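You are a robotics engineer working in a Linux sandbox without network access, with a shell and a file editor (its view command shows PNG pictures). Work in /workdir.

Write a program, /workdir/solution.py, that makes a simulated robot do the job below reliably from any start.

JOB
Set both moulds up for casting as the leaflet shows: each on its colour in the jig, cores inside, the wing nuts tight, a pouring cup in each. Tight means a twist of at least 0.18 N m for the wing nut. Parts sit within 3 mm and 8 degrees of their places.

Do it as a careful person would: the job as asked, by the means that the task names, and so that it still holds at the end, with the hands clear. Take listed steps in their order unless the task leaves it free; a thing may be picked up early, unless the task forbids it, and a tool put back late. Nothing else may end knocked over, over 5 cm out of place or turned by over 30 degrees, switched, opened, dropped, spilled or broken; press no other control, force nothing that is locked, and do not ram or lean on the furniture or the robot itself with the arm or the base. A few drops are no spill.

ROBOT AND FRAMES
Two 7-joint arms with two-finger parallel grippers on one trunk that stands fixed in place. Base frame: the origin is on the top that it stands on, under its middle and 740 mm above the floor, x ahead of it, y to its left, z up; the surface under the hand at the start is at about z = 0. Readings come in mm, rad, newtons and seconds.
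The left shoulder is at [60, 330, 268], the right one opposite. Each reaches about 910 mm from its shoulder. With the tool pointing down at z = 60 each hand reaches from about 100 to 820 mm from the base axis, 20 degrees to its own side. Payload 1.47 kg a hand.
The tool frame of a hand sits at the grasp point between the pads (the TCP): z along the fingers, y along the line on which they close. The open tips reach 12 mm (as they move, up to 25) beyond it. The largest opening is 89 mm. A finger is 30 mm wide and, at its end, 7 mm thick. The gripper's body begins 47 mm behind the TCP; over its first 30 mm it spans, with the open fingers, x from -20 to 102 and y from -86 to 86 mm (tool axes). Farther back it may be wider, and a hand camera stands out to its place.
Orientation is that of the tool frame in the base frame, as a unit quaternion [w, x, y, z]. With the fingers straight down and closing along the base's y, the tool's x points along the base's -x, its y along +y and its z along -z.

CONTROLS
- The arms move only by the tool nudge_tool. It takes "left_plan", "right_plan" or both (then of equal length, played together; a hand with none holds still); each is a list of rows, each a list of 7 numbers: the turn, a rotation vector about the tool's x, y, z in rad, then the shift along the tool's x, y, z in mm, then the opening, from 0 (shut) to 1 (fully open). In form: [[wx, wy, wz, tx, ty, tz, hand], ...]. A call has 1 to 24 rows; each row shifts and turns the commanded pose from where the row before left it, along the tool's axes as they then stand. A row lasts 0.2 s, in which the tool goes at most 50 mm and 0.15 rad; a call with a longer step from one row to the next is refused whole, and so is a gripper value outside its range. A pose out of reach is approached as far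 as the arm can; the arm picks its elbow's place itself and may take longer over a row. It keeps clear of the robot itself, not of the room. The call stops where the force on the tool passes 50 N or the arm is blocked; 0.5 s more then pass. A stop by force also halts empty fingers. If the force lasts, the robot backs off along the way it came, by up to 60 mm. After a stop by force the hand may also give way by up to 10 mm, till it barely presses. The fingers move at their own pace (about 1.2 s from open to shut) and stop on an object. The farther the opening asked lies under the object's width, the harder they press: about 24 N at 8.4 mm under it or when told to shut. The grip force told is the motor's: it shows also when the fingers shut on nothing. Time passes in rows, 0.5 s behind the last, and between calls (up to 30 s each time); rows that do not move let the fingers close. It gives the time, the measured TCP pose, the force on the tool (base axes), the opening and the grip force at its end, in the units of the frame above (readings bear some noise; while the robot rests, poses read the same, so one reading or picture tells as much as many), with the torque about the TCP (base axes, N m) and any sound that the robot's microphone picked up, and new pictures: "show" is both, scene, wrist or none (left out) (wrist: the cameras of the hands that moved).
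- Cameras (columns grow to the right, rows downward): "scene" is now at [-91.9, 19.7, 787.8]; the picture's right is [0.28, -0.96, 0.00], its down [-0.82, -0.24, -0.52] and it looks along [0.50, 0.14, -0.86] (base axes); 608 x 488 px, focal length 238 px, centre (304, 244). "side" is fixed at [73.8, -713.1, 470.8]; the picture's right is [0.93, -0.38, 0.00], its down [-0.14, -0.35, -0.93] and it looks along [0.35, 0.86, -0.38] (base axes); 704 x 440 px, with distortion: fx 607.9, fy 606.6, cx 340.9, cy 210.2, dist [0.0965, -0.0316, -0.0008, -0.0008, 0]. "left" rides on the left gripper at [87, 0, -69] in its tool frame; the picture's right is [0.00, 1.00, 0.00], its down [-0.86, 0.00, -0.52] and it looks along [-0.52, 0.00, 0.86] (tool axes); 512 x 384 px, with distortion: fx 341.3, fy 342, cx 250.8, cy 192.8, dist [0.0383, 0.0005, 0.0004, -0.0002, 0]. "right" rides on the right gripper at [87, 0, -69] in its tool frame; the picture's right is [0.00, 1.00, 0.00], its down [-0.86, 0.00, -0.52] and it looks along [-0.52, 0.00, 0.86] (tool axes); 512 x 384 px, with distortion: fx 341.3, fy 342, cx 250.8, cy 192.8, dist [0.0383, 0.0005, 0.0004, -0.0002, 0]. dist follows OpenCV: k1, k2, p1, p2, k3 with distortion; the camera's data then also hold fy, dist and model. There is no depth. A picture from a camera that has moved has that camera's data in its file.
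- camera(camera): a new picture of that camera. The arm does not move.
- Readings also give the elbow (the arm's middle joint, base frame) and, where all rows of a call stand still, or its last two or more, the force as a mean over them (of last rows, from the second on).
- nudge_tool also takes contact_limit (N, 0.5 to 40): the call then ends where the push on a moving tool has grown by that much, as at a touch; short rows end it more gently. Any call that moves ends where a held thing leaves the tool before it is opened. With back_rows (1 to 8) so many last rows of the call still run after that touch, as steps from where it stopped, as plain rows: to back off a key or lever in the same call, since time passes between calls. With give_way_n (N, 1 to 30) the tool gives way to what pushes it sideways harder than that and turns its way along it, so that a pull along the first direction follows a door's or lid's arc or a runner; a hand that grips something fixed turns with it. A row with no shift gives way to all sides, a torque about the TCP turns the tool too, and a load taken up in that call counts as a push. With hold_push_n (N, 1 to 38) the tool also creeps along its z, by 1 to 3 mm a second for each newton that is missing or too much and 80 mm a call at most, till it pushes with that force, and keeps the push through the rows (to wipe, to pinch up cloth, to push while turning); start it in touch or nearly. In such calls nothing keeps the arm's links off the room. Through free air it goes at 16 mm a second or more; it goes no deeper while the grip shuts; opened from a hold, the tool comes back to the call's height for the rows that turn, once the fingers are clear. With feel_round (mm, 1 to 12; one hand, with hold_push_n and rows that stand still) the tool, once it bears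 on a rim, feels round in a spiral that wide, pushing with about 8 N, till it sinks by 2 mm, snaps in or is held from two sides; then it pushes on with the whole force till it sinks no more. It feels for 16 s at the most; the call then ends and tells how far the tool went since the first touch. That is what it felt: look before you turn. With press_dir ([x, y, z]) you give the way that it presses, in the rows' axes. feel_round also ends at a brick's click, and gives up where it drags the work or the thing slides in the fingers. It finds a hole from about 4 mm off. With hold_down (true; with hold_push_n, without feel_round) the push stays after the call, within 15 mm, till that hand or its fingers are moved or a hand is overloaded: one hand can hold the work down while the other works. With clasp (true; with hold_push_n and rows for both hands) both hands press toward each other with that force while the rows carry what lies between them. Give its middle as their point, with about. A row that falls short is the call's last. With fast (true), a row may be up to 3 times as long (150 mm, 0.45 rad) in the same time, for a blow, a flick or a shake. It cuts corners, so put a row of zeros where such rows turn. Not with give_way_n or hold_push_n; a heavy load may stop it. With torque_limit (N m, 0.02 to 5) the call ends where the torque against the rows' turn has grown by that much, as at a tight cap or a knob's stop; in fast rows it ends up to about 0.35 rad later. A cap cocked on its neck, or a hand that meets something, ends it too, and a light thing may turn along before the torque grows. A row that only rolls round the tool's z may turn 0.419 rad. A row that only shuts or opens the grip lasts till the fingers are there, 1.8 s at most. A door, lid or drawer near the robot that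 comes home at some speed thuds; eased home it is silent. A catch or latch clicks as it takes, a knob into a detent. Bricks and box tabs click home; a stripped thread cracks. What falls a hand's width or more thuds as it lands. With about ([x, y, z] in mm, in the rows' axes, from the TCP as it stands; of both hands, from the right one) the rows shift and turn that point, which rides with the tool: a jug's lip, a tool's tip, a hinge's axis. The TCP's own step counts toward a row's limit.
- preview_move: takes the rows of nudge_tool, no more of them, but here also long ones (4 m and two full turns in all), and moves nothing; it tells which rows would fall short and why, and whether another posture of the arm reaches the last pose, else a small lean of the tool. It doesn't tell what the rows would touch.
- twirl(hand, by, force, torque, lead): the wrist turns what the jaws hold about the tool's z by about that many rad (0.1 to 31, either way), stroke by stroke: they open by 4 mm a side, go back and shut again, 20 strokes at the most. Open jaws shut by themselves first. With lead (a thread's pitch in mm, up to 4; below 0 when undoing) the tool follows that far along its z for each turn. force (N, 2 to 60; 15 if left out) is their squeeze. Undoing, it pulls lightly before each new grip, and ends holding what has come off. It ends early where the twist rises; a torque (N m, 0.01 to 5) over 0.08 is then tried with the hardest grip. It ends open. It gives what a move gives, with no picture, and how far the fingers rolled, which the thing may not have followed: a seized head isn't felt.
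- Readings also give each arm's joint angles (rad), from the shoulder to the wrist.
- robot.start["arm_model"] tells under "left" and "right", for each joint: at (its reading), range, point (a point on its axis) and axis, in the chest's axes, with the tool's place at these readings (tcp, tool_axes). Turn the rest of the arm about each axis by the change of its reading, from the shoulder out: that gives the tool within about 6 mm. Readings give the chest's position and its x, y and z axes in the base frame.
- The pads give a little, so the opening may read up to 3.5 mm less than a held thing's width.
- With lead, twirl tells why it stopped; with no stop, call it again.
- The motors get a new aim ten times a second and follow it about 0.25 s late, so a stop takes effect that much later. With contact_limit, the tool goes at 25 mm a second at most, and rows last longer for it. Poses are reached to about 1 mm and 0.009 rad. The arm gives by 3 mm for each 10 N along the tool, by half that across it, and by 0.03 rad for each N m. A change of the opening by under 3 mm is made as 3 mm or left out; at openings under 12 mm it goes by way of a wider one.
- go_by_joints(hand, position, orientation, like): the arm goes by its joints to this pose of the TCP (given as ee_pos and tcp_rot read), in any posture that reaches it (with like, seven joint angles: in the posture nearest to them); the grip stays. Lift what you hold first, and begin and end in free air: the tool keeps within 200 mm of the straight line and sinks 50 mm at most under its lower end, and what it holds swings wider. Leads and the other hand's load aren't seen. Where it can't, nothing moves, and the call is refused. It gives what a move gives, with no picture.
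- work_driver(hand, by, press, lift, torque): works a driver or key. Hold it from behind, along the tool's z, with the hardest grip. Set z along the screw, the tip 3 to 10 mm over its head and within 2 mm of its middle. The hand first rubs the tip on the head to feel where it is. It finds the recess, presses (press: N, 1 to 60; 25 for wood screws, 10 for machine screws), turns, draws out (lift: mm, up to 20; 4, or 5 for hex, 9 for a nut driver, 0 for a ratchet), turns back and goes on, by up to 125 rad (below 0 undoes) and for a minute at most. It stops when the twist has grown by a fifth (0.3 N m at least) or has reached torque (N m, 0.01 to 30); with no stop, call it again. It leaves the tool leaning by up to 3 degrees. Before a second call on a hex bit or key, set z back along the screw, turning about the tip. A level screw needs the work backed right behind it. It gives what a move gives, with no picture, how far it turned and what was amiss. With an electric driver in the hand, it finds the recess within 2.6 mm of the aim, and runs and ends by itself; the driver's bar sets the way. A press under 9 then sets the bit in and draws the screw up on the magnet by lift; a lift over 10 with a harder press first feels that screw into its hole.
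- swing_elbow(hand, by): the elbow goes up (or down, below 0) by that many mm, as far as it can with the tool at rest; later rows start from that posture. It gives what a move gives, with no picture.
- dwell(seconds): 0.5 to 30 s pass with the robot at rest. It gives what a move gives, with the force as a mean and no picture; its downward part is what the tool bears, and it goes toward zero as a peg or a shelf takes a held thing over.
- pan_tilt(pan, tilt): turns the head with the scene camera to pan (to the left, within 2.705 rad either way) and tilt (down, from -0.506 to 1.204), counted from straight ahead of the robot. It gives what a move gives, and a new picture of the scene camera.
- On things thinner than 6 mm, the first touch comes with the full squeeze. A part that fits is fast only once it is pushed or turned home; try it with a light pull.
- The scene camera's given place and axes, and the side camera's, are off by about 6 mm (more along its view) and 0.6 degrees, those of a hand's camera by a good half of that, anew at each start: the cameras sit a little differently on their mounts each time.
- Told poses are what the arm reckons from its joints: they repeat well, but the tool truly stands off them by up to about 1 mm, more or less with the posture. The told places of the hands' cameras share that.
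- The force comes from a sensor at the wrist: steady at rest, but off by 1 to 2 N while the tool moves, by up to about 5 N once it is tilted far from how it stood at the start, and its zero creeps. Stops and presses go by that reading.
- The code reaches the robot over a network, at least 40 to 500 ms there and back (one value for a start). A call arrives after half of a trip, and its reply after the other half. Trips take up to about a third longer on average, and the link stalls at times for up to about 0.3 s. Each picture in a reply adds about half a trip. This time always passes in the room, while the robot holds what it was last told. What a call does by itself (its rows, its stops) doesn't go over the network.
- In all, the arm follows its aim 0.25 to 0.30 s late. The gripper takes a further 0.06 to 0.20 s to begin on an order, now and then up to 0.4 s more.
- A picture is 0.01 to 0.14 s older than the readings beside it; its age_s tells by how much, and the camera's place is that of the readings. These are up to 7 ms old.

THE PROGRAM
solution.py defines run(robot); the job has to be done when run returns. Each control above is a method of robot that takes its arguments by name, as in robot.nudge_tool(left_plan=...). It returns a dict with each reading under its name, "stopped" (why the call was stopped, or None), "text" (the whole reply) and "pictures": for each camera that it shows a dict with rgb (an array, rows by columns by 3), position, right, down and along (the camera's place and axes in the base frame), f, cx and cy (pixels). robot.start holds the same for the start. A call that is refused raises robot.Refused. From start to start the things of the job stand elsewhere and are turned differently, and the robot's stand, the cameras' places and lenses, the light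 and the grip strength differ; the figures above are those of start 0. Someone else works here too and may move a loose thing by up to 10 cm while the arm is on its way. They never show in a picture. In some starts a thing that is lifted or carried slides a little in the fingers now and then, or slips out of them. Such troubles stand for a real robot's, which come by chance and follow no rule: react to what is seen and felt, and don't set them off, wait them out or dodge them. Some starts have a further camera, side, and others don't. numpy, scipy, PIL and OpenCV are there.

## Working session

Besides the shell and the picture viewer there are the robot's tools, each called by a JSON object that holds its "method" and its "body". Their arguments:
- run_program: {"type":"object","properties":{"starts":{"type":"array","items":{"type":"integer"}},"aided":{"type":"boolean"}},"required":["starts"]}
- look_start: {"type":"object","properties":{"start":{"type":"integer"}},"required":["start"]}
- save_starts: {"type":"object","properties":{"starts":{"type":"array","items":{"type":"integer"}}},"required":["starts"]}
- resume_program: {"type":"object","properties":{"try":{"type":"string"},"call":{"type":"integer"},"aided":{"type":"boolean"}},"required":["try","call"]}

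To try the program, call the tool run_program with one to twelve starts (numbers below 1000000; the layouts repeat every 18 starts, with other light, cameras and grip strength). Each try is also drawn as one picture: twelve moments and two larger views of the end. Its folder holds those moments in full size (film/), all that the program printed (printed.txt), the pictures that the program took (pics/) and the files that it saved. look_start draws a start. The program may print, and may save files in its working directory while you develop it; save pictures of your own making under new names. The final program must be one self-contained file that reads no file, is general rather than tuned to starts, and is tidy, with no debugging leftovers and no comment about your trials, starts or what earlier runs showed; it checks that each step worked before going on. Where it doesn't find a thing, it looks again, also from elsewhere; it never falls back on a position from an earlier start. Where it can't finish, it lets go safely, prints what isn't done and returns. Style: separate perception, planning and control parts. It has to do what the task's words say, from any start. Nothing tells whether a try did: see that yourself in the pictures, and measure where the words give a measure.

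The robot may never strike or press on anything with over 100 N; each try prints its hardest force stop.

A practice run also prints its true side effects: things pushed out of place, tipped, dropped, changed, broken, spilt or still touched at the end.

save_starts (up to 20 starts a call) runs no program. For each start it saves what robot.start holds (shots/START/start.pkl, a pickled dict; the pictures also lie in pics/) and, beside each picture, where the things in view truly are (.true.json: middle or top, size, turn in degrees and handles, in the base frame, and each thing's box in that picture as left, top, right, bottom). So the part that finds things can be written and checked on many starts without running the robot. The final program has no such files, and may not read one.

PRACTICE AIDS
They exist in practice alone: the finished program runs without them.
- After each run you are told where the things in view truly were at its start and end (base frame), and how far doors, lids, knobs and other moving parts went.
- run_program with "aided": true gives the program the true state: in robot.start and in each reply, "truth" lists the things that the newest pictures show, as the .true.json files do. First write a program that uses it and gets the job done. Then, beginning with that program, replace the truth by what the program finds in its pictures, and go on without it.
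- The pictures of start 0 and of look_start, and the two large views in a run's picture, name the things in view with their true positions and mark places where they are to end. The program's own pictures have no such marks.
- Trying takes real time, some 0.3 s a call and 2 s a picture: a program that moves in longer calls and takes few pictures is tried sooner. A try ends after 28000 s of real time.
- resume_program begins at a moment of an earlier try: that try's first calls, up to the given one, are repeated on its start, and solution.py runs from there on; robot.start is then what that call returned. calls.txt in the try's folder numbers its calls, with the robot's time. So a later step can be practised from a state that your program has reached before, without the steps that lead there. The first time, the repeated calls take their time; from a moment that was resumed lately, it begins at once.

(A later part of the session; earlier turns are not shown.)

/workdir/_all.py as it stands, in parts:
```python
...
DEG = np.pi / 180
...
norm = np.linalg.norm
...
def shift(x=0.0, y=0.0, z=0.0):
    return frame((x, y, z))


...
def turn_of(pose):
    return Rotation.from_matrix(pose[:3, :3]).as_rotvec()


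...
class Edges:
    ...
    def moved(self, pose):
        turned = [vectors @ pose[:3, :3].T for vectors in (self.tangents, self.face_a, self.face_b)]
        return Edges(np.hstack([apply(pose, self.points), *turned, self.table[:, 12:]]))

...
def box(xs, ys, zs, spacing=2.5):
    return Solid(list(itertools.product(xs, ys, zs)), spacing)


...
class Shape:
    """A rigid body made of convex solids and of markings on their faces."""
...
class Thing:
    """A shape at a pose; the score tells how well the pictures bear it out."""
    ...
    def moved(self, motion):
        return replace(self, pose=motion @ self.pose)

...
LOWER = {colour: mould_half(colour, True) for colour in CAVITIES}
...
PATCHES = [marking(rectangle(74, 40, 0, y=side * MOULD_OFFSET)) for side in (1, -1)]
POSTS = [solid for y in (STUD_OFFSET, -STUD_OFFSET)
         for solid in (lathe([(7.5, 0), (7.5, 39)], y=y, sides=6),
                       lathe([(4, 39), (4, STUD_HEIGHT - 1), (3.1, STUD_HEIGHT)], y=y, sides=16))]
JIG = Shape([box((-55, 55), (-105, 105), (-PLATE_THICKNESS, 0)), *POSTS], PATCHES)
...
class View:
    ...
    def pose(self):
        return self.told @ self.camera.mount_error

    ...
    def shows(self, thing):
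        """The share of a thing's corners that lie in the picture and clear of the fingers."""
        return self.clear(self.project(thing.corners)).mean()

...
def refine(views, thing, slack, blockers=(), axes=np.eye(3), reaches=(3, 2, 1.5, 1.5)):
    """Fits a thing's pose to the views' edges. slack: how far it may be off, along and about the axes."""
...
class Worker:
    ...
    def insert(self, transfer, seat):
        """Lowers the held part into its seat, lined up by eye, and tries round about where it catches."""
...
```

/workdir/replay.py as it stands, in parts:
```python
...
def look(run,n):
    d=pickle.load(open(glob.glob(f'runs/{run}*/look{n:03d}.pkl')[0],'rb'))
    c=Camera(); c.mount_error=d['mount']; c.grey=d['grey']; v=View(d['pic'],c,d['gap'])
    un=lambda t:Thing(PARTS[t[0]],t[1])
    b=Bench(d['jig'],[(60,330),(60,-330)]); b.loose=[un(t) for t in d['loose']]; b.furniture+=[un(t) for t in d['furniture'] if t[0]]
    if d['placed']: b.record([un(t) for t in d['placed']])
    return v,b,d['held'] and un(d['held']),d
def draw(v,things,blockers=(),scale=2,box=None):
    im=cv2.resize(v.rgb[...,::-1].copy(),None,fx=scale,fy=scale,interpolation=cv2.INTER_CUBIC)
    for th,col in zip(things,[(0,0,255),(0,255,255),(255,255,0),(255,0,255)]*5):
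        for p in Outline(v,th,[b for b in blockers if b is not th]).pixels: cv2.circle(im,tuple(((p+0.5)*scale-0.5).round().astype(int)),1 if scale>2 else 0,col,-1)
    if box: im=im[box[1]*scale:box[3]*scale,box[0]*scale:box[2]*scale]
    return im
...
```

```bash
cd /workdir; cat src/36_parts.py src/38_bench.py src/40_planning.py
```

```text
def board_grey(views, jig):
    """The colour that the black board has in one camera's views."""
    spots = apply(jig.pose, [(x, y, -PLATE_THICKNESS) for x in range(-120, 180, 12) for y in range(-380, 390, 12)])
    seen = [sample(view.smooth, pixels[view.clear(pixels)]) for view in views for pixels in [view.project(spots)]]
    return np.median(np.vstack(seen), axis=0)


def find_leaflet(views, jig):
    """Places the leaflet so that there is paper just inside its lower and side edges, and none outside."""
    def border(inset):
        across = LEAFLET_WIDTH / 2 - inset
        flat = [(inset, y) for y in np.linspace(-across, across, 20)]
        flat += [(up, side * across) for up in range(20, 140, 20) for side in (1, -1)]
        return np.array([(up * np.sin(LEAFLET_SLOPE), y, up * np.cos(LEAFLET_SLOPE)) if up > 0 else (up, y, 0)
                         for up, y in flat])

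    def paper(poses, points):
        spots = np.array([apply(pose, points) for pose in poses])
        return np.nansum([view.read(view.colours["paper"], spots) - 0.5 for view in views], axis=(0, 2))

    best = at(jig.pose, (*apply(jig.pose, (260, 0, 0))[:2], 0))
    for step, counts in ((14, (6, 14, 2)), (5, (3, 4, 3)), (1.5, (3, 4, 3))):
        poses = [best @ shift(step * x, step * y) @ turn(z=step * yaw / 210)
                 for x, y, yaw in itertools.product(*(range(-count, count + 1) for count in counts))]
        best = poses[np.argmax(paper(poses, border(step + 1)) - paper(poses, border(-step - 1)))]
    return Thing(LEAFLET, best)


def find_cloth(views):
    """The space that looks blue from all sides, as one obstacle per heap."""
    cell = 12
    grid = np.moveaxis(np.mgrid[0:800:cell, -1000:1000:cell, cell:160:cell], 0, -1)
    votes = np.array([view.read(view.colours["blue"], grid) for view in views])
    filled = np.cumprod((np.nansum(votes, axis=0) >= 2) & ~(votes == 0).any(axis=0), axis=2) > 0
    heaps = [grid[filled & blob[..., None]] for blob, _ in blobs(filled[..., 0], 25)]
    return [Thing(Shape([Solid(np.vstack([heap, heap * (1, 1, 0)]), 20)])) for heap in heaps]


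def resting(part, rest, yaw, spot):
    """A part in one of its rests, with its centre over a spot of the surface that bears it."""
    pose = turn(z=yaw) @ rest @ shift(*-part.centre)
    return Thing(part, shift(*spot) @ raised(pose, -apply(pose, part.corners)[:, 2].min()))


def ground_under(position, supports):
    """The spot under a position on the highest of the supports there."""
    heights = np.arange(80.0, -1, -1)
    line = np.c_[np.tile(position[:2], (len(heights), 1)), heights - 0.5]
    solid = np.any([support.distance(line) < 0 for support in supports], axis=0)
    return np.r_[position[:2], heights[solid.argmax()] if solid.any() else 0]


def seeds(view, part, known, board):
    """Pixels in the middle of the patches that have a part's colour and that no known thing accounts for."""
    scale = view.focal[0] / view.eye[2]
    mask = view.colours[part.colour] & ~view.finger_mask & ~view.silhouette(known, grow=2)
    if part.colour in ("grey", "wood"):
        round_about = cv2.medianBlur(view.rgb, 2 * int(min(2 * part.radius, 60) * scale) + 1).sum(axis=2)
        brighter = view.smooth.sum(axis=2) > (1.35 if part.colour == "grey" else 1.1) * round_about + 10
        mask &= brighter | (~view.silhouette([board], grow=2) if part.colour == "grey" else False)
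    least_area = (0.1 * part.radius ** 2 if part.radius > 30 else 14) * scale ** 2
    joined = cv2.morphologyEx(mask.astype(np.uint8), cv2.MORPH_CLOSE, disc(int(4 * scale)))
    pixels = []
    for blob, centre in blobs(joined, least_area):
        points = np.argwhere(blob)[:, ::-1]
        pixels.append(centre)
        for _ in range(4):
            points = points[norm(points - pixels[-1], axis=1) > 1.1 * part.radius * scale]
            if len(points) > 2 * least_area:
                far = points[norm(points - pixels[-1], axis=1).argmax()]
                pixels.append(points[norm(points - far, axis=1) < 1.2 * part.radius * scale].mean(axis=0))
    return pixels


def colour_share(views, thing, blockers=()):
    """How much of a part's silhouette has the part's colour."""
    masks = [(view, view.silhouette([thing]) & ~view.finger_mask & ~view.silhouette(blockers)) for view in views]
    matching = sum(view.colours[thing.shape.colour][mask].sum() for view, mask in masks)
    return matching / max(1, sum(mask.sum() for _, mask in masks))


def identify(views, view, pixel, part, reach, supports, blockers):
    """The poses of a part that fit the views best, from a seed pixel in one of them."""
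    spot = ground_under(view.on_level(pixel, 20)[0], supports)
    found = []
    for rest in part.rests:
        span = 2 * np.pi if abs(rest[2, 2]) < 0.99 else 0.01 if part.is_round else np.pi
        guesses = [resting(part, rest, yaw, spot) for yaw in np.arange(0, span, 5 / part.radius)]
        offset = view.on_level(pixel, guesses[0].centre[2])[0] - guesses[0].centre
        guesses = [slide(view, Thing(part, shift(*offset) @ guess.pose), 2 + reach * view.scale(spot))
                   for guess in guesses]
        found += sorted(guesses, key=lambda guess: -guess.score)[:2]
    found = sorted((guess for guess in found if guess.score > 0), key=lambda guess: -guess.score)[:4]
    near = sorted(views, key=lambda other: -other.shows(found[0]) * other.scale(spot))[:5] if found else []
    return [fitted for guess in found for fitted in [fit_loose(near, guess, blockers)] if fitted.score > 0]


def fit_loose(views, guess, blockers, reaches=(3, 2, 1.5)):
    """Fits a part that rests somewhere. Its score is 0 unless both edges and colour bear it out."""
    tilt = 0.1 if guess.shape.radius > 30 else 0.02
    thing = refine(views, guess, (8, 8, 1 if tilt > 0.05 else 0.2, tilt, tilt, 0.2), blockers, reaches=reaches)
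    sound = colour_share(views, thing, blockers) > 0.25
    return thing if sound else replace(thing, score=0)


def overlap(first, second):
    cores = [thing.centre + 0.6 * (thing.corners - thing.centre) for thing in (first, second)]
    return min(first.distance(cores[1]).min(), second.distance(cores[0]).min()) < 0


def find_parts(views, parts, known, board, supports, within):
    """Finds parts of the given kinds in one camera's views, at spots that the test `within` accepts."""
    found = []
    for _, kinds in itertools.groupby(parts, key=lambda part: (part.colour, part.radius > 30)):
        kinds, tried, guesses = list(kinds), [], []
        starts = [(view, pixel) for view in views for pixel in seeds(view, kinds[0], known + found, board)]
        for view, pixel in sorted(starts, key=lambda start: norm(start[1] - start[0].middle)):
            spot = view.on_level(pixel, 20)[0]
            if within(spot) and sum(norm(spot - other) < 0.6 * kinds[0].radius + 5 for other in tried) < 2:
                tried.append(spot)
                guesses += [guess for part in kinds for guess in
                            identify(views, view, pixel, part, 0.4 * part.radius + 2, supports, known + found)]
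        found += distinct(guesses, found + [thing for thing in known if thing not in supports])
    return found


def distinct(things, taken=()):
    """The best things that overlap neither each other nor those already taken."""
    kept = []
    for thing in sorted(things, key=lambda thing: -thing.score):
        if not any(overlap(thing, other) for other in [*taken, *kept]):
            kept.append(thing)
    return kept


def set_down(thing, supports):
    """A fitted part, levelled if it nearly is and put to rest on what bears it; the eye judges both poorly."""
    up = thing.pose[2, :3]
    rest_ups = [(rest @ spin)[2, :3] for rest in thing.shape.rests for spin in thing.shape.spins]
    nearest = max(rest_ups, key=lambda other: other @ up)
    if nearest @ up > np.cos(5 * DEG):
        thing = thing.moved(shift(*thing.centre) @ turn(*thing.pose[:3, :3] @ np.cross(nearest, up))
                            @ shift(*-thing.centre))
    for _ in range(3):
        thing = thing.moved(shift(z=-min(support.distance(thing.skin).min() for support in supports)))
    return thing


def level_spin(thing):
    """The same round part with its frame spun so that its y is level."""
    up = thing.pose[2, :3]
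    if not thing.shape.is_round or abs(up[2]) > 0.99:
        return thing
    return replace(thing, pose=thing.pose @ turn(z=np.arctan2(up[1], up[0])))


def flipped(thing):
    middle = thing.shape.centre
    return replace(thing, pose=thing.pose @ shift(*middle) @ turn(y=np.pi) @ shift(*-middle))


class Bench:
    """What is known of the work place. Placed parts are kept in the jig's frame, all else in the base frame."""

    def __init__(self, jig_pose, bases):
        self.jig_pose = jig_pose
        self.furniture = [Thing(ROBOT_FOOT, shift(*base)) for base in (*bases, (0, 0))]
        self.loose, self.placed = [], []
        self.assembly = JIG

    @property
    def board(self):
        return Thing(BOARD, self.jig_pose)

    @property
    def set_up(self):
        return [Thing(JIG, self.jig_pose), *(thing.moved(self.jig_pose) for thing in self.placed)]

    @property
    def supports(self):
        return [TABLE, self.board, *self.set_up]

    def obstacles(self, but=None):
        return [*self.supports, *self.furniture, *(thing for thing in self.loose if thing is not but)]

    def blockers(self, but=None):
        return [*self.set_up, *self.furniture, *(thing for thing in self.loose if thing is not but)]

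    def record(self, placed):
        self.placed = placed
        self.assembly = merged([Thing(JIG), *placed])

    def missing(self):
        known = [thing.shape for thing in self.loose + self.placed]
        return [part for part, count in STOCK.items() if known.count(part) < count]

    def forget(self, thing):
        self.loose = [other for other in self.loose if other is not thing]

    def search(self, views, parts):
        """Takes in what one camera's views show of these kinds of part, as far as the stock allows."""
        def within(spot):
            return self.board.distance(np.array([[*spot[:2], BOARD_THICKNESS / 2]]))[0] < 170

        others = [thing for thing in self.loose if thing.shape not in parts]
        found = find_parts(views, parts, [*self.set_up, *self.furniture, *others], self.board, self.supports, within)
        found = distinct([thing for thing in self.loose if thing.shape in parts] + found)
        for part in parts:
            count = STOCK[part] - [thing.shape for thing in self.placed].count(part)
            others += [level_spin(set_down(thing, self.supports)) for thing in found if thing.shape is part][:count]
        self.loose = others

    def confirm(self, views, thing):
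        """Fits a loose part anew in close views. None, and it is forgotten, if it isn't there."""
        blockers = self.blockers(but=thing)
        guesses = [thing, slide(views[-1], thing, 5 * views[-1].scale(thing.centre), blockers)]
        if thing.shape.colour == "brass":
            guesses += [flipped(guess) for guess in guesses]
        fits = [fit_loose(views, guess, blockers, (5, 3, 2, 1.5)) for guess in guesses]
        best = level_spin(set_down(max(fits, key=lambda fit: fit.score), self.supports))
        best = refine(views, best, (1, 1, 0.05, 1e-3, 1e-3, 0.05), blockers, reaches=(2, 1.5))
        self.forget(thing)
        LOG('  confirm', thing.shape.name, best.centre, 'moved', best.centre - thing.centre, 'lean', round(lean_of(best.pose) / DEG), 'ratio', round(judge(views[-1:], best, blockers)[1], 2), 'col', round(colour_share(views[-1:], best, blockers), 2), [round(f.score) for f in fits])
        if not is_there(views[-1], best, blockers):
            return None
        self.loose.append(best)
        return best

    def sight_jig(self, view, blockers):
        """The jig's pose as this view has it, which takes in the arm's error in this posture."""
        slack = (0.5, 0.5, 0.1, 1e-4, 1e-4, 0.003)
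        return refine([view], Thing(self.assembly, self.jig_pose), slack, blockers, reaches=(3, 2, 1.5)).pose


def is_there(view, thing, blockers):
    least_support = 0.3 if thing.shape is NUT else 0.38
    return judge([view], thing, blockers)[1] > least_support and colour_share([view], thing, blockers) > 0.2


def fit_held(view, tool, held):
    """Where a held part sits in the tool's frame. Between the pads it can only slide, and turn about y."""
    axes, thing = tool[:3, :3], held.moved(tool)
    sway = 0.004 if thing.shape.radius > 30 else 0.02
    kept = refine([view], thing, (1, 0.3, 0.4, sway, 0.03, sway), axes=axes, reaches=(4, 3, 2, 1.5))
    guesses = [thing.moved(tool @ shift(x, 0, z) @ turn(y=pitch * DEG) @ inverse(tool))
               for x in range(-9, 10, 3) for z in range(-3, 13, 3) for pitch in range(-18, 19, 6)]
    guesses = sorted(guesses, key=lambda guess: -Outline(view, guess).rough_score())[:5]
    slid = [refine([view], guess, (3, 0.3, 3, sway, 0.1, sway), axes=axes, reaches=(5, 3, 2, 1.5)) for guess in guesses]
    best = max([replace(kept, score=1.15 * kept.score + 5), *slid], key=lambda fit: fit.score)
    LOG('  held', (inverse(tool) @ best.pose)[:3, 3] - held.pose[:3, 3], turn_of(inverse(tool) @ best.pose @ inverse(held.pose)) / DEG, 'ratio', round(judge([view], best)[1], 2), round(kept.score), [round(f.score) for f in slid])
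    return best.moved(inverse(tool))

# ----------------------------------------------------------------------------
# Planning
# ----------------------------------------------------------------------------

def azimuth_of(base, pose):
    return np.arctan2(pose[1, 3] - base[1], pose[0, 3] - base[0])


def heading_of(base, tool):
    """The tool's turn about the vertical, from 0 to 2 pi. At both ends, where the wrist runs
    out of travel, its camera is on the side of the arm's base."""
    return (yaw_of(tool @ TOOL_DOWN) - azimuth_of(base, tool)) % (2 * np.pi)


def tool_pose(base, position, heading, pitch=0.0):
    """The tool pointing down at a heading; a positive pitch raises its camera's side."""
    yaw = heading + azimuth_of(base, frame(position))
    return frame(position) @ turn(z=yaw) @ turn(y=pitch) @ TOOL_DOWN


def aimed_at(base, target, distance, heading, pitch=0.0):
    """The tool pose whose camera looks at a point from a distance."""
    return tool_pose(base, target, heading, pitch) @ CAMERA_MOUNT @ shift(z=-distance) @ inverse(CAMERA_MOUNT)


def subdivide(poses, step):
    """The poses after the first, with more put in between so that each is a row from the last."""
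    dense = []
    for start, end in zip(poses, poses[1:]):
        distance, angle = apart(start, end)
        count = max(1, int(np.ceil(max(distance / step, angle / ROW_TURN))))
        dense += [blend(start, end, (index + 1) / count) for index in range(count)]
    return dense


def sweep(base, start, heading, goal):
    """Poses from start to goal that keep off the arm's base and turn within the wrist's travel."""
    ends = (start, goal)
    headings = (heading, heading_of(base, goal))
    leans = [turn(z=-yaw_of(pose @ TOOL_DOWN)) @ at(pose @ TOOL_DOWN, 0) for pose in ends]
    least_radius = min(250, *(flat_distance(pose[:3, 3], base) for pose in ends))
    count = 1 + int(max(apart(start, goal)[0] / 35, abs(headings[1] - headings[0]) / 0.25))
    poses = []
    for share in np.linspace(0, 1, count + 1):
        position = start[:3, 3] + share * (goal[:3, 3] - start[:3, 3])
        position[:2] = base + (position[:2] - base) * max(1, least_radius / flat_distance(position, base))
        yaw = headings[0] + share * (headings[1] - headings[0]) + azimuth_of(base, frame(position))
        poses.append(frame(position) @ turn(z=yaw) @ blend(*leans, share) @ TOOL_DOWN)
    return poses



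def hand_at(tool, gap, held=None):
    """The things that move with the tool."""
    return [Thing(finger_shape(round(gap)), tool), Thing(HAND_BODY, tool), *([held.moved(tool)] if held else [])]


def route(hand, goal, obstacles):
    """A way to a tool pose: straight if it is near, else up, across as low as is safe, and down."""
    above = apart(at(hand.aim, (*hand.aim[:2, 3], 0)), at(goal, (*goal[:2, 3], 0)))
    if above[0] < 6 and above[1] < 8 * DEG:
        return subdivide([hand.aim, goal], ROW_SHIFT)
    across = sweep(hand.base, hand.aim, hand.heading(), goal)
    lowest = [min(thing.bounds[0][2] for thing in hand_at(pose, hand.gap, hand.held)) for pose in across]
    for floor in (62, 78, 94, 118, 170, 230, 290):
        poses = [raised(pose, max(0, floor - low)) for pose, low in zip(across, lowest)]
        if all(clearance(hand_at(pose, hand.gap, hand.held), obstacles, 11) > 10 for pose in poses):
            break
    return subdivide([hand.aim, *poses, goal], ROW_SHIFT)


@dataclass(frozen=True, eq=False)
class Grasp:
    """The tool's pose in a part's frame, with the width between the pads and how little it is liked."""
    tool: np.ndarray
    width: float
    pitch: float
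    cost: float


@lru_cache(maxsize=None)
def grasps_of(part):
    """All sound grasps of a part, the best first: upright, central, and with much of a face under the pads."""
    grasps = []
    pitches = [sign * pitch * DEG for pitch in (0, 10, 20, 30, 40, 50, 60, 68, 75) for sign in (1, -1)][1:]
    for rank, grip in enumerate(part.grips):
        tip, middle = tip_depth(grip.width), grip.contacts.mean(axis=0)
        for pitch, across, depth in itertools.product(pitches, (0, 4, -4, 8, -8, 12, -12), np.arange(-4, 10, 1.5)):
            tool = shift(*middle) @ turn(y=pitch) @ TOOL_DOWN @ shift(across, 0, depth - tip)
            x, _, z = apply(inverse(tool), grip.contacts).T
            covered = grip.contacts[(np.abs(x) < 14) & (z < tip - 0.5) & (np.abs(x) - 11 + z - tip < -1)]
            height = np.ptp(covered[:, 2]) if len(covered) else 0
            if height >= 4:
                cost = rank + abs(pitch) / (10 * DEG) + abs(across) / 8 + 0.45 * max(0, 9 - height)
                grasps.append(Grasp(turn(z=grip.yaw) @ tool, grip.width, pitch, cost))
    return sorted(grasps, key=lambda grasp: grasp.cost)


def awkwardness(hand, tool):
    """How far a tool pose is from what the arm likes; infinite where it is no use trying."""
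    heading = abs(heading_of(hand.base, tool) - np.pi)
    radius = flat_distance(tool[:3, 3] - 250 * tool[:3, 2], hand.base)
    if abs(tool[2, 1]) > 0.3 or tool[2, 2] > -np.cos(60 * DEG) or heading > 145 * DEG or not 110 < radius < 740:
        return np.inf
    across = max(0, -hand.outward * tool[1, 3])
    return (0.5 * heading ** 2 / 2 + max(0, 220 - radius) / 50 + max(0, radius - 480) / 100 + across / 200
            + 10 * abs(tool[2, 1]) + 2 * (1 + tool[2, 2]) + 8 * max(0, tool[2, 2] + np.cos(45 * DEG)))


@dataclass(frozen=True, eq=False)
class Stance:
    """The hand at a part: its tool pose, how wide it may open there, and how little that is liked."""
    tool: np.ndarray
    opening: float
    cost: float


def best_stance(hand, tools, width, plays, obstacles, limit):
    """The best of some tool poses that leaves the hand room to come down and open, if it costs less than limit."""
    best = None
    for cost, tool in sorted(tools, key=lambda entry: entry[0]):
        if cost >= limit:
            break
        if hand.reaches(tool, ask=False) is False or clearance(hand_at(tool, width), obstacles, 2) < 1.2:
            continue
        for rank, play in enumerate(plays):
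            opening = min(width + 2 * play, FULL_GAP)
            room = min(clearance(hand_at(raised(tool, height), opening), obstacles, 5) for height in (0, 12, 35))
            total = cost + 0.4 * rank + 0.35 * (5 - room)
            if room > 1.5 and total < limit:
                best, limit = Stance(tool, opening, total), total
            if room > 4.5:
                break
    return best


@dataclass(frozen=True, eq=False)
class Transfer:
    """A way to take a part up and to put it down elsewhere."""
    hand: object
    thing: Thing
    grasp: Grasp
    pick: Stance
    place: Stance
    cost: float


def plan_transfer(hands, thing, goals, obstacles, suits=lambda grasp: True):
    """The best transfer of a part to one of the goals, (cost, pose) pairs, that an arm can make. None if none."""
    part, best = thing.shape, None
    for grasp, hand in itertools.product(filter(suits, grasps_of(part)), hands):
        limit = (best.cost if best else 40) - grasp.cost
        if limit <= 0:
            break
        picks = [thing.pose @ spin @ grasp.tool for spin in part.spins]
        picks = [(awkwardness(hand, tool) + 0.3 * hand.turn_to(tool), tool) for tool in picks]
        if min(cost for cost, _ in picks) > limit:
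            continue
        places = [(cost + awkwardness(hand, pose @ grasp.tool), pose @ grasp.tool) for cost, pose in goals]
        least = min(cost for cost, _ in places)
        while True:
            pick = best_stance(hand, picks, grasp.width, (9, 6, 3.5), obstacles, limit - least)
            place = pick and best_stance(hand, places, grasp.width, (4.5, 3), obstacles, limit - pick.cost)
            if not place or (hand.reaches(pick.tool) and hand.reaches(place.tool)):
                break
        if place:
            best = Transfer(hand, thing, grasp, pick, place, grasp.cost + pick.cost + place.cost)
    return best


def free_spots(bench, thing, hands, count=3):
    """Roomy spots on the board within easy reach, apart from each other and from where the part is."""
    grid = apply(bench.jig_pose, [(x, y, 4 - PLATE_THICKNESS) for x in range(-95, 150, 20) for y in range(-360, 361, 20)])
    room = np.min([other.distance(grid) for other in bench.blockers(but=thing)], axis=0) - thing.shape.radius
    reach = np.min([np.abs(norm(grid[:, :2] - hand.base, axis=1) - 380) for hand in hands], axis=0)
    appeal = np.minimum(room, 70) - 0.15 * reach - 0.05 * norm(grid - thing.centre, axis=1)
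    appeal[(room < 10) | (norm(grid - thing.centre, axis=1) < 30)] = -np.inf
    spots = []
    while len(spots) < count and np.isfinite(appeal.max()):
        spots.append(grid[appeal.argmax()] - (0, 0, 4))
        appeal[norm(grid - spots[-1], axis=1) < 90] = -np.inf
    return spots


def plan_staging(bench, hands, thing):
    """A transfer to a free spot from which the part is easier to take: upright, or else lying with its top
    away from an arm, which is how it can be stood up."""
    part, spots = thing.shape, free_spots(bench, thing, hands)
    yaws = np.arange(0, 360, 30) * DEG
    leans = [0] if lean_of(thing.pose) < 30 * DEG else np.linspace(0, part.safe_lean, 3 if part.safe_lean else 1)
    tip_over = part.rests[1] if len(part.rests) > 1 else frame()
    upright = [(0.5 * rank + lean / (12 * DEG), resting(part, turn(*lean * turn_of(tip_over) / max(lean_of(tip_over), 1e-9)), yaw, spot).pose @ spin)
               for rank, spot in enumerate(spots) for lean in leans for yaw in yaws for spin in (frame(), turn(z=np.pi))]
    lying = []
    for rank, spot in enumerate(spots):
        outward = min((spot[:2] - hand.base for hand in hands), key=norm)
        yaw = np.arctan2(*outward[::-1]) - np.arctan2(tip_over[1, 2], tip_over[0, 2])
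        lying += [(0.5 * rank, resting(part, tip_over, yaw, spot).pose @ spin) for spin in (frame(), turn(z=np.pi))]
    for goals in (upright, lying):
        transfer = goals and plan_transfer(hands, thing, goals, bench.obstacles(but=thing))
        if transfer:
            return transfer
    return None
```

```bash
cd /workdir; cat src/50_control.py src/55_work.py src/60_job.py; cat replay.py lib.py mont.py; ls runs
```

```text
# ----------------------------------------------------------------------------
# Control
# ----------------------------------------------------------------------------

MAX_ROWS = 24
ROW_SHIFT, ROW_TURN = 40.0, 0.14


class Hand:
    """One arm with its gripper and camera. It keeps track of the commanded pose, its aim."""

    def __init__(self, robot, side):
        self.robot, self.side, self.camera = robot, side, Camera()
        self.outward = 1 if side == "left" else -1
        self.base = np.array(robot.start["arm_model"][side]["point"][0][:2])
        self.reading_offset, self.verdicts = np.zeros(3), {}
        self.held = self.jig_pose = None
        self.read(robot.start)
        self.aim, self.opening = self.pose, self.gap

    def read(self, reply):
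        w, x, y, z = reply[self.side + "_tcp_rot"]
        position = reply[self.side + "_ee_pos"] + self.reading_offset
        self.pose = frame(position, Rotation.from_quat([x, y, z, w]).as_matrix())
        self.gap = reply[self.side + "_finger_gap"]
        self.force = np.array(reply[self.side + "_ft_force"])
        self.torque = np.array(reply[self.side + "_wrist_torque"])
        self.joints = np.array(reply[self.side + "_joint angles"])
        self.stopped = reply["stopped"]
        return reply

    def rows(self, poses):
        steps = [inverse(start) @ end for start, end in zip([self.aim, *poses], poses)]
        opening = float(np.clip(self.opening / FULL_GAP, 0, 1))
        return [[*map(float, turn_of(step)), *map(float, step[:3, 3]), opening] for step in steps]

    def send(self, poses, **options):
        reply = self.read(self.robot.nudge_tool(**{self.side + "_plan": self.rows(poses)}, **options))
        distance, angle = apart(poses[-1], self.pose)
        self.arrived = not self.stopped and distance < 5 and angle < 3 * DEG
        self.aim = poses[-1] if self.arrived else self.pose
        return reply

    def follow(self, poses, **options):
        """Goes through poses that are a row apart; tells whether it got to the last one."""
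        for first in range(0, len(poses), MAX_ROWS):
            self.send(poses[first:first + MAX_ROWS], **options)
            if not self.arrived:
                return False
        return True

    def move(self, goal, step=ROW_SHIFT, **options):
        return self.follow(subdivide([self.aim, goal], step), **options)

    def settle(self, **options):
        """Lets the arm come to rest, and corrects the notion of its aim by where it stands."""
        reply = self.send([self.aim], **options)
        self.aim = blend(self.aim, self.pose, 0.5)
        return reply

    def look(self):
        view = View(self.settle(show="wrist")["pictures"][self.side], self.camera, self.gap)
        offset = 0.7 * (view.tool[:3, 3] - self.pose[:3, 3])
        self.reading_offset = self.reading_offset + offset
        self.pose, self.aim = shift(*offset) @ self.pose, shift(*offset) @ self.aim
        return view

    def set_gap(self, gap):
        self.opening = gap
        self.send([self.aim])

    def reaches(self, tool, ask=True):
        """Whether the arm gets to a pose from above. Without ask, None if that hasn't been asked yet."""
        key = (*(tool[:3, 3] / 30).round(), *(tool[:3, [0, 2]].ravel() * 7).round())
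        if ask and key not in self.verdicts:
            poses = [*sweep(self.base, self.aim, self.heading(), raised(tool, 80)), tool]
            chosen = np.unique(np.linspace(0, len(poses) - 2, MAX_ROWS - 1).round().astype(int))
            rows = self.rows([*(poses[index] for index in chosen), tool])
            reply = self.robot.preview_move(**{self.side + "_plan": rows})
            self.verdicts[key] = "fall short" not in reply["text"]
            if not self.verdicts[key]: LOG('  no reach', self.side, tool[:3, 3], round(heading_of(self.base, tool) / DEG), tool[:3, 2], len(rows), reply['text'][:300])
        return self.verdicts.get(key)

    def turn_to(self, tool):
        return apart(self.aim, tool)[1]

    def heading(self):
        """The tool's turn about the vertical, as joint 7 has it; see heading_of."""
        seen = heading_of(self.base, self.aim)
        by_joint = np.pi + self.outward * self.joints[6]
        return seen + 2 * np.pi * round((by_joint - seen) / (2 * np.pi))

    def go_upright(self, goal):
        """Goes to a pose in free air by the joints, ending with the elbow straight up."""
        azimuth = azimuth_of(self.base, goal)
        like = [-self.outward * azimuth, -0.5, 0, 2.3, 0, 1.2, self.outward * (heading_of(self.base, goal) - np.pi)]
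        x, y, z, w = map(float, Rotation.from_matrix(goal[:3, :3]).as_quat())
        try:
            self.read(self.robot.go_by_joints(hand=self.side, orientation=[w, x, y, z], like=list(map(float, like)),
                                              position=list(map(float, goal[:3, 3] - self.reading_offset))))
        except self.robot.Refused:
            return False
        arrived = apart(goal, self.pose)[0] < 5
        self.aim = goal if arrived else self.pose
        return arrived



class Setback(Exception):
    """A step went wrong in a way that another attempt may mend."""


CALIBRATION_VIEWS = (  # x and y in the jig, distance, and heading and pitch in degrees
    (0, 0, 290, 180, 25), (30, 0, 210, 180, 0), (10, 0, 210, 130, 0), (20, 30, 240, 85, 0),
    (0, -30, 210, 180, 15), (10, 30, 210, 230, 0), (20, -20, 250, 275, 0))
SURVEY_SPOTS = ((130, 100), (130, 270), (130, 440), (-85, 440), (-85, 270), (-85, 100))
PARK_HEIGHT = 340.0


class Worker:
    """The skills of the two hands. One works at a time, while the other waits at its side."""

    def __init__(self, robot):
        self.robot = robot
        self.hands = [Hand(robot, side) for side in ("left", "right")]
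        self.hand = self.bench = None

    def park(self, hand):
        side = hand.outward * self.bench.jig_pose[1, 3] if self.bench else 0
        goal = tool_pose(hand.base, (300, hand.outward * max(420, side + 400), PARK_HEIGHT), np.pi)
        hand.move(raised(hand.aim, np.clip(180 - hand.aim[2, 3], 0, None)))
        near = hand.aim[:2, 3] - hand.base
        near = hand.base + near * np.clip(norm(near), 250, 480) / norm(near)
        hand.move(at(hand.aim, (*near, PARK_HEIGHT)))
        if not hand.go_upright(goal):
            hand.follow(route(hand, goal, []))

    def use(self, hand):
        if self.hand is not hand and self.hand:
            self.park(self.hand)
        self.hand = hand
        if hand.jig_pose is not None:
            self.bench.jig_pose = hand.jig_pose

    def go(self, goal):
        """Takes the working hand to a pose; tells whether it got there."""
        hand = self.hand
        arrived = hand.follow(route(hand, goal, self.bench.obstacles()))
        if not arrived: LOG('  go fell short', hand.side, goal[:3, 3], hand.pose[:3, 3], hand.stopped, hand.joints)
        self.check_hold()
        return arrived

    def check_hold(self):
        hand = self.hand
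        if hand.held and hand.gap < hand.held_gap - 3:
            raise Setback(f"the {hand.held.shape.name} slipped out of the fingers")

    def look_at(self, target, distance, heading=np.pi, pitch=None):
        hand = self.hand
        if pitch is None:
            pitch = np.interp(flat_distance(target, hand.base), (150, 400), (0, 28)) * DEG
        self.go(aimed_at(hand.base, target, distance, heading, pitch))
        return hand.look()

    def get_ready(self):
        """Finds the jig, calibrates both hand cameras on it and takes stock of the parts."""
        jig = find_jig(View(self.robot.start["pictures"]["scene"], Camera()))
        self.bench = bench = Bench(jig.pose, [hand.base for hand in self.hands])
        for hand in self.hands:
            self.park(hand)
        surveys = {}
        for hand in self.hands:
            self.use(hand)
            hand.set_gap(FULL_GAP)
            views = [self.look_at(apply(jig.pose, (x, y, 0)), distance, heading * DEG, pitch * DEG)
                     for x, y, distance, heading, pitch in CALIBRATION_VIEWS]
            hand.jig_pose = calibrate(views, slide(views[0], jig, 40))[0].pose
            surveys[hand] = views[:1] + [self.look_at(apply(jig.pose, (x, hand.outward * y, -PLATE_THICKNESS)), 340)
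                                         for x, y in SURVEY_SPOTS]
            hand.camera.grey = board_grey(surveys[hand], jig)
        views = [view for views in surveys.values() for view in views]
        bench.furniture += [find_leaflet(views, jig), *find_cloth(views)]
        for hand, views in surveys.items():
            bench.jig_pose = hand.jig_pose
            bench.search(views, list(STOCK))
        LOG('stock', [(t.shape.name, t.centre.round().tolist(), round(t.score)) for t in bench.loose])

    def search_round(self, part, spot):
        """Looks for a part that isn't where it was, from ever more sides."""
        bench, views = self.bench, []
        for heading, distance in ((180, 300), (120, 270), (240, 270)):
            views.append(self.look_at(np.r_[spot[:2], BOARD_THICKNESS], distance, heading * DEG))
            if len(views) > 1:
                bench.search(views, [part])
                if part not in bench.missing():
                    return

    def descend(self, goal, step, limit):
        """Lowers the tool in short rows till it meets something; tells how far above the goal it stands."""
        hand = self.hand
        hand.follow(subdivide([hand.aim, goal], step), contact_limit=limit)
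        self.check_hold()
        return hand.pose[2, 3] - goal[2, 3]

    def pick(self, transfer, plan):
        """Takes up a part, looking again on the way down. plan(thing, hands) plans anew for what is seen."""
        self.use(transfer.hand)
        hand, bench, thing, views = self.hand, self.bench, transfer.thing, []
        for _ in range(7):
            hand.set_gap(transfer.pick.opening)
            tips = hand_at(transfer.pick.tool, hand.opening)[0].bounds[0][2]
            height = thing.bounds[1][2] - tips + (10 if views else 55)
            if not self.go(raised(transfer.pick.tool, height)):
                raise Setback(f"the {hand.side} hand didn't get to the {thing.shape.name}")
            views.append(hand.look())
            seen = bench.confirm(views, thing)
            if not seen:
                self.search_round(thing.shape, thing.centre)
                raise Setback(f"the {thing.shape.name} isn't where it was")
            thing, before, transfer = seen, transfer, plan(seen, [hand])
            if not transfer:
                raise Setback(f"no grasp of the {thing.shape.name} from here")
            distance, angle = apart(before.pick.tool, transfer.pick.tool)
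            if distance > 10 or angle > 20 * DEG:
                views = []
            elif len(views) > 1:
                break
        LOG('  pick', hand.side, transfer.pick.tool[:3, 3], 'pitch', round(transfer.grasp.pitch / DEG), 'w', transfer.grasp.width, 'open', transfer.pick.opening, transfer.place.opening, 'head', round(heading_of(hand.base, transfer.pick.tool) / DEG), round(heading_of(hand.base, transfer.place.tool) / DEG), 'cost', round(transfer.grasp.cost, 1), round(transfer.pick.cost, 1), round(transfer.place.cost, 1))
        hand.set_gap(transfer.pick.opening)
        hand.move(raised(transfer.pick.tool, height - 3))
        if self.descend(transfer.pick.tool, 3, 6) > 3:
            raise Setback(f"the fingers met something on the way to the {thing.shape.name}")
        hand.set_gap(0)
        LOG('  gripped', hand.gap, 'err', (inverse(transfer.pick.tool) @ hand.pose)[:3, 3], hand.force)
        if not -4.5 < hand.gap - transfer.grasp.width < 1.5:
            hand.set_gap(transfer.pick.opening)
            raise Setback(f"the fingers missed the {thing.shape.name}")
        bench.forget(thing)
        held = thing.moved(inverse(hand.pose))
        hand.held, hand.held_gap = squared(held), hand.gap
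        hand.move(raised(hand.aim, 15), 5)
        self.check_hold()
        return transfer

    def let_go(self, opening):
        hand = self.hand
        hand.held = None
        hand.set_gap(opening)
        hand.move(raised(hand.aim, 20), 5)

    def stage(self, transfer):
        """Puts the held part down on a free spot."""
        hand, bench = self.hand, self.bench
        goal = transfer.place.tool @ hand.held.pose
        if not self.go(raised(transfer.place.tool, 20)):
            raise Setback("the hand didn't get to the free spot")
        hand.held = fit_held(hand.look(), hand.pose, hand.held)
        self.descend(raised(transfer.place.tool, -8), 1, 4)
        thing = hand.held.moved(hand.pose)
        LOG('  staged', thing.centre, round(lean_of(thing.pose) / DEG), hand.stopped)
        self.let_go(transfer.place.opening)
        if lean_of(thing.pose) < thing.shape.safe_lean + 10 * DEG:
            thing = Thing(thing.shape, frame(thing.pose[:3, 3]) @ turn(z=yaw_of(thing.pose)), thing.score)
        bench.loose.append(level_spin(set_down(thing, bench.supports)))

    def insert(self, transfer, seat):
        """Lowers the held part into its seat, lined up by eye, and tries round about where it catches."""
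        hand, bench = self.hand, self.bench
        tool = transfer.place.tool
        for x, y in ((0, 0), (0, 0), (0.9, 0), (-0.9, 0), (0, 0.9), (0, -0.9)):
            if not self.go(raised(tool, seat.entry + 7)):
                raise Setback("the hand didn't get to the jig")
            view = hand.look()
            self.check_hold()
            hand.held = fit_held(view, hand.pose, hand.held)
            jig_pose = bench.sight_jig(view, [hand.held.moved(hand.pose)])
            tool = shift(x, y) @ holding_at(jig_pose @ seat.pose, hand.held, tool)
            hand.move(raised(tool, seat.entry + 2), 3)
            hand.settle()
            off = hand.pose[:3, 3] - tool[:3, 3]
            height = self.descend(raised(tool, -1.5), 1, 6) - 1.5
            LOG('  insert jig', jig_pose[:3, 3] - bench.jig_pose[:3, 3], 'off', off[:2], hand.pose[:2, 3] - tool[:2, 3], 'height', round(height, 2), hand.force, hand.stopped and hand.stopped[:30])
            if height < seat.play:
                return
        raise Setback(f"the {hand.held.shape.name} doesn't go into its place")

    def inspect(self, part, seat):
        """Looks whether a part sits in its seat; gives its pose in the jig's frame if so."""
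        hand, bench = self.hand, self.bench
        hand.move(raised(hand.aim, 25))
        hand.set_gap(FULL_GAP)
        view = hand.look()
        expected = Thing(part, bench.jig_pose @ seat.pose)
        jig_pose = bench.sight_jig(view, [expected])
        seen = refine([view], Thing(part, jig_pose @ seat.pose), (1, 1, 0.5, 0.02, 0.02, 0.02), bench.set_up)
        error = inverse(jig_pose @ seat.pose) @ seen.pose
        LOG('  inspect', error[:3, 3], turn_of(error) / DEG, round(judge([view], seen, bench.set_up)[1], 2), jig_pose[:3, 3] - bench.jig_pose[:3, 3])
        if is_there(view, seen, bench.set_up) and norm(error[:3, 3]) < 2 and lean_of(error) < 3 * DEG:
            return Thing(part, seat.pose @ shift(*0.7 * error[:2, 3]))
        return None


def squared(held):
    """A part in the tool's frame as the closing pads leave it: midway between them and, if it has flat faces, square."""
    pose = held.pose
    sides = [pose[:3, :3] @ turn(z=grip.yaw)[:3, 1] for grip in held.shape.grips]
    side = max(sides, key=lambda axis: abs(axis[1]))
    if held.shape.is_round:
        side = np.cross(np.cross(pose[:3, 2], (0, 1, 0)), pose[:3, 2])
    twist = turn(*np.cross(side * np.sign(side[1]), (0, 1, 0)))
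    centre = held.centre
    return held.moved(shift(centre[0], 0, centre[2]) @ twist @ shift(*-centre))


def holding_at(pose, held, like):
    """The tool pose nearest to `like` that brings the held part to a pose, or to one that looks the same."""
    spin = yaw_of(inverse(pose) @ like @ held.pose)
    if not (held.shape.is_round or held.shape is NUT):
        spin = np.pi * round(spin / np.pi)
    return pose @ turn(z=spin) @ inverse(held.pose)


# ----------------------------------------------------------------------------
# The job
# ----------------------------------------------------------------------------

@dataclass(frozen=True, eq=False)
class Seat:
    """Where a part goes, in the jig's frame. It meets its guides `entry` above there,
    and may be let go once it is less than `play` above."""
    part: Part
    pose: np.ndarray
    entry: float
    play: float


def seats():
    """The seats in the order of the leaflet."""
    moulds = [(colour, side * MOULD_OFFSET) for colour, side in SIDE_OF.items()]
    top = 2 * HALF_HEIGHT
    return [
        *(Seat(LOWER[colour], shift(y=y), 4, 1.6) for colour, y in moulds),
        *(Seat(CORE[colour], shift(x, y, HALF_HEIGHT - CAVITY_DEPTH), CAVITY_DEPTH, 5)
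          for colour, y in moulds for _, x in CAVITIES[colour]),
        *(Seat(UPPER[colour], shift(0, y, HALF_HEIGHT), 19 - CAVITY_DEPTH, 1.6) for colour, y in moulds),
        Seat(BAR, shift(z=top) @ turn(z=90 * DEG), STUD_HEIGHT - top, 3),
    ]


def fill_seat(worker, seat):
    """One attempt at bringing a part nearer to its seat; tells whether it now sits there."""
    bench = worker.bench
    direct = set()

    def plan(thing, hands):
        goals = [(0, bench.jig_pose @ seat.pose @ spin) for spin in seat.part.spins]
        transfer = plan_transfer(hands, thing, goals, bench.obstacles(but=thing))
        direct.add(transfer)
        return transfer or plan_staging(bench, hands, thing)

    things = [thing for thing in bench.loose if thing.shape is seat.part]
    thing = min(things, key=lambda thing: norm(thing.centre - apply(bench.jig_pose, seat.pose[:3, 3])))
    transfer = worker.pick(plan(thing, worker.hands), plan)
    if transfer not in direct:
        worker.stage(transfer)
        return False
    worker.insert(transfer, seat)
    worker.let_go(transfer.place.opening)
    placed = worker.inspect(seat.part, seat)
    if not placed:
        raise Setback(f"the {seat.part.name} doesn't sit in its place")
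    bench.record(bench.placed + [placed])
    return True


def run(robot):
    worker = Worker(robot)
    worker.get_ready()
    for seat in seats():
        LOG('SEAT', seat.part.name, worker.hand.last['time'])
        for _ in range(4):
            try:
                if fill_seat(worker, seat):
                    break
            except Setback as setback:
                LOG('SETBACK', setback)
                if worker.hand.held or 'sit in' in str(setback):
                    return
        else:
            return
from lib import *
import lib,pickle,glob
from mont import mont
S.LOG=lambda *a:print(*a)
PARTS={p.name:p for p in STOCK}; PARTS['leaflet']=LEAFLET
def look(run,n):
    d=pickle.load(open(glob.glob(f'runs/{run}*/look{n:03d}.pkl')[0],'rb'))
    c=Camera(); c.mount_error=d['mount']; c.grey=d['grey']; v=View(d['pic'],c,d['gap'])
    un=lambda t:Thing(PARTS[t[0]],t[1])
    b=Bench(d['jig'],[(60,330),(60,-330)]); b.loose=[un(t) for t in d['loose']]; b.furniture+=[un(t) for t in d['furniture'] if t[0]]
    if d['placed']: b.record([un(t) for t in d['placed']])
    return v,b,d['held'] and un(d['held']),d
def draw(v,things,blockers=(),scale=2,box=None):
    im=cv2.resize(v.rgb[...,::-1].copy(),None,fx=scale,fy=scale,interpolation=cv2.INTER_CUBIC)
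    for th,col in zip(things,[(0,0,255),(0,255,255),(255,255,0),(255,0,255)]*5):
        for p in Outline(v,th,[b for b in blockers if b is not th]).pixels: cv2.circle(im,tuple(((p+0.5)*scale-0.5).round().astype(int)),1 if scale>2 else 0,col,-1)
    if box: im=im[box[1]*scale:box[3]*scale,box[0]*scale:box[2]*scale]
    return im
def fit_dims(build,params,sets,reaches=(4,3,2,1.5),pose_slack=(3,3,3,.002,.002,.05),show=None):
    """sets: list of (views,pose,blockers). Gauss-Newton on signed distances to the rebuilt outline."""
    from scipy.spatial import cKDTree
    names=list(params); x=np.r_[[params[k] for k in names],np.zeros(6*len(sets))].astype(float); x0=x.copy(); n=len(names)
    slack=np.r_[np.full(n,3.),np.tile(pose_slack,len(sets))]
    def outs(x,shape):
        return [Outline(v,Thing(shape,pose@shift(*x[n+6*i:n+6*i+3])@turn(*x[n+6*i+3:n+6*i+6])),bl) for i,(vs,pose,bl) in enumerate(sets) for v in vs]
    for reach in reaches:
        shape=build(**dict(zip(names,x[:n]))); base=outs(x,shape); seen=[o.nearby_edges(reach) for o in base]
        miss=np.concatenate([((f-o.pixels)*o.normals).sum(1) for o,(f,w) in zip(base,seen)]); w=np.concatenate([w for f,w in seen])
        J=[]
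        for k in range(len(x)):
            e=0.05 if slack[k]>0.5 else 0.0005; y=x.copy(); y[k]+=e
            col=[]
            for o,p in zip(base,outs(y,build(**dict(zip(names,y[:n]))) if k<n else shape)):
                dd,idx=cKDTree(np.c_[p.pixels,3*p.doubled/p.lengths[:,None]]).query(np.c_[o.pixels,3*o.doubled/o.lengths[:,None]])
                c=((p.pixels[idx]-o.pixels)*o.normals).sum(1); col.append(np.where(abs(c)<0.4,c,0)/e)
            J.append(np.concatenate(col))
        J=np.array(J).T; step=np.zeros(len(x)); K=np.diag(1/slack**2)
        for sp in reach*np.array([1,.5,.3,.25]):
            t=w/(1+((miss-J@step)/sp)**2)/0.4**2; H=J.T@(J*t[:,None])+K
            step=np.linalg.solve(H,J.T@(t*miss)-K@(x-x0))
        x+=step
    sd=np.sqrt(np.diag(np.linalg.inv(H)))
    print({k:f'{x[i]:.2f}±{sd[i]:.2f}' for i,k in enumerate(names)},'res',np.round(np.sqrt((t*(miss-J@step)**2).sum()/t.sum()),2))
    print('  poses',[(pose@shift(*x[n+6*i:n+6*i+3]))[:3,3].round(2).tolist() for i,(vs,pose,bl) in enumerate(sets)][:6])
    shape=build(**dict(zip(names,x[:n])))
    return [Thing(shape,pose@shift(*x[n+6*i:n+6*i+3])@turn(*x[n+6*i+3:n+6*i+6])) for i,(vs,pose,bl) in enumerate(sets)]
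import glob,os
def source(pat='[0-9]*'):
    return ''.join(open(f).read() for f in sorted(glob.glob(f'/workdir/src/{pat}.py')))
open('/workdir/_all.py','w').write(source())
from _all import *
import _all as S
np.set_printoptions(precision=2,suppress=True,linewidth=160)
import sys,cv2,pickle,numpy as np
def load(f):
    if f.endswith('.pkl'): return pickle.load(open(f,'rb'))['pic']['rgb'][:,:,::-1]
    return cv2.imread(f)
def mont(files,out,cols=3,scale=1,rot=False,crop=None,label=True):
    cols=min(cols,len(files))
    ims=[]
    for f in files:
        im=load(f) if isinstance(f,str) else f
        if crop: im=im[crop[1]:crop[3],crop[0]:crop[2]]
        if rot: im=im[::-1,::-1]
        im=cv2.resize(np.ascontiguousarray(im),None,fx=scale,fy=scale,interpolation=cv2.INTER_CUBIC)
        if label and isinstance(f,str): cv2.putText(im,f.split('/')[-1],(4,14),0,0.45,(0,255,255),1)
        ims.append(im)
    H=max(i.shape[0] for i in ims);W=max(i.shape[1] for i in ims)
    ims=[cv2.copyMakeBorder(i,0,H-i.shape[0],0,W-i.shape[1],0) for i in ims]
    while len(ims)%cols: ims.append(ims[0]*0)
    cv2.imwrite(out,np.vstack([np.hstack(ims[i:i+cols]) for i in range(0,len(ims),cols)]))
002_start1
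003_start0
004_start0
004_start16
005_start0
006_start0
007_start11
008_start0
009_start1
009_start12
010_start19
010_start20
010_start22
010_start24
010_start25
010_start29
010_start30
010_start32
010_start33
010_start35
011_start3
012_start3
012_start8
```

```bash
cd /workdir; cat runs/012_start3/log.txt | cut -c1-220; tail -5 runs/012_start3/calls.txt | cut -c1-200; grep -c . runs/012_start3/calls.txt; grep -c preview runs/012_start3/calls.txt; ls runs/012_start3 | head -50 | tr '\n' ' '
```

```text
  go fell short right [223.63 155.18 236.84] [240.14 178.62 227.53] None [ 0.37  0.39  1.    1.74 -0.35  1.2  -0.99]
stock [('lower pink mould half', [285.0, -55.0, 22.0], 872), ('upper pink mould half', [286.0, -145.0, 19.0], 656), ('lower green mould half', [248.0, 275.0, 22.0], 642), ('upper green mould half', [209.0, 391.0, 19.0], 
SEAT lower green mould half 107.6
  look027
  confirm lower green mould half [248.25 276.01  20.44] moved [-0.09  0.52 -1.39] lean 0 ratio 0.69 col 0.99 [354, 354]
  look028
  confirm lower green mould half [248.34 276.03  20.33] moved [ 0.08  0.03 -0.11] lean 0 ratio 0.65 col 0.99 [749, 749]
  pick left [252.57 274.71  42.83] pitch -10 w 48 open 66 57.0 head 179 214 cost 1.2 0.0 0.4
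  gripped 46.8 err [ 0.5   0.06 -0.25] [-0.7  0.4  0.4]
  look029
  held [-1.98 -0.    1.75] [-0.19 -0.82  0.05] ratio 0.62 347 [345, 345, 86, 156, 346]
  insert jig [-0.82  0.23 -0.45] off [0.39 0.07] [0.39 0.37] height 2.54 [-1.5  0.5  1. ] stopped in row 7 (left hand): 
  look030
  held [-0.1   0.09  0.08] [ 0.08 -0.15  0.  ] ratio 0.63 351 [352, 52, 351, 66, 351]
  insert jig [-0.85  0.16 -0.52] off [0.04 0.39] [-0.46  0.09] height 1.03 [-0.8  0.3  0.1] stopped in row 7 (left hand): 
  look031
  inspect [1.24 0.2  1.59] [ 0.14 -1.7   0.09] 0.71 [-0.67  0.26 -0.66]
SETBACK the lower green mould half doesn't sit in its place
92 164.8 s nudge_tool
93 166.4 s nudge_tool
94 167.2 s nudge_tool
95 168.6 s nudge_tool
96 169.3 s nudge_tool
96
4
calls.txt film film.png log.txt look001.pkl look002.pkl look003.pkl look004.pkl look005.pkl look006.pkl look007.pkl look008.pkl look009.pkl look010.pkl look011.pkl look012.pkl look013.pkl look014.pkl look015.pkl look016.pkl look017.pkl look018.pkl look019.pkl look020.pkl look021.pkl look022.pkl look023.pkl look024.pkl look025.pkl look026.pkl look027.pkl look028.pkl look029.pkl look030.pkl look031.pkl pics printed.txt solution.py 
```

View /workdir/start0/pics/000_right.png

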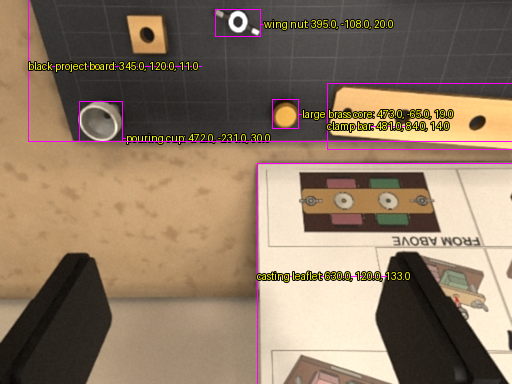

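```bash
cd /workdir; cat > t_scale.py <<'E'
from replay import *
for run in ['012_start3','012_start8']:
    v,b,h,d=look(run,31)
    side=d['side']; print(run,side,d['mount'][:3,3],turn_of(d['mount'])/DEG,b.jig_pose[:3,3])
    P=Shape([box((-1,1),(-1,1),(-14,-13))],PATCHES)
    for n in list(range(1,32)):
        try: w,_,hh,e=look(run,n)
        except: continue
        if e['side']!=side: continue
        w.camera.mount_error=d['mount']
        bl=[hh.moved(w.tool)] if hh else ([Thing(LOWER['green'],b.jig_pose@shift(0,36))] if n==31 else [])
        if w.shows(Thing(P,b.jig_pose))<0.9 or norm(w.eye-b.jig_pose[:3,3])>330 or n in(27,28): continue
        out=[]
        for sh in (P,JIG):
            t=refine([w],Thing(sh,b.jig_pose),(5,5,5,1e-4,1e-4,0.02),bl+[Thing(Shape(POSTS),b.jig_pose)]*(sh is P),reaches=(4,3,2,1.5))
            out.append(t.pose[:3,3]-b.jig_pose[:3,3])
        print(n,round(norm(w.eye-b.jig_pose[:3,3])),*out)
E
python t_scale.py; python - <<'E'
import sys; sys.path.insert(0,'/workdir')
import os; os.chdir('/workdir')
from replay import *
v,b,h,d=look('012_start8',29)
im=draw(v,[Thing(JIG,b.jig_pose),h.moved(v.tool)],[h.moved(v.tool)],scale=2)
cv2.imwrite('m1.png',im)
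E
```

```text
012_start3 left [-5.58 -2.1  -2.78] [-0.17 -0.35 -0.16] [320.26 118.39  21.99]
3 323 [-0.21  0.26 -0.23] [-0.35  1.19 -1.67]
29 151 [0.11 0.71 0.25] [-0.85  0.23 -0.52]
30 152 [-0.07  0.62  0.1 ] [-0.89  0.16 -0.6 ]
31 179 [-0.21  0.55 -0.19] [-0.8   0.16 -0.96]Traceback (most recent call last):
  File "/workdir/t_scale.py", line 3, in <module>
    v,b,h,d=look(run,31)
            ~~~~^^^^^^^^
  File "/workdir/replay.py", line 7, in look
    d=pickle.load(open(glob.glob(f'runs/{run}*/look{n:03d}.pkl')[0],'rb'))
                       ~~~~~~~~~~~~~~~~~~~~~~~~~~~~~~~~~~~~~~~~~^^^
IndexError: list index out of range
```

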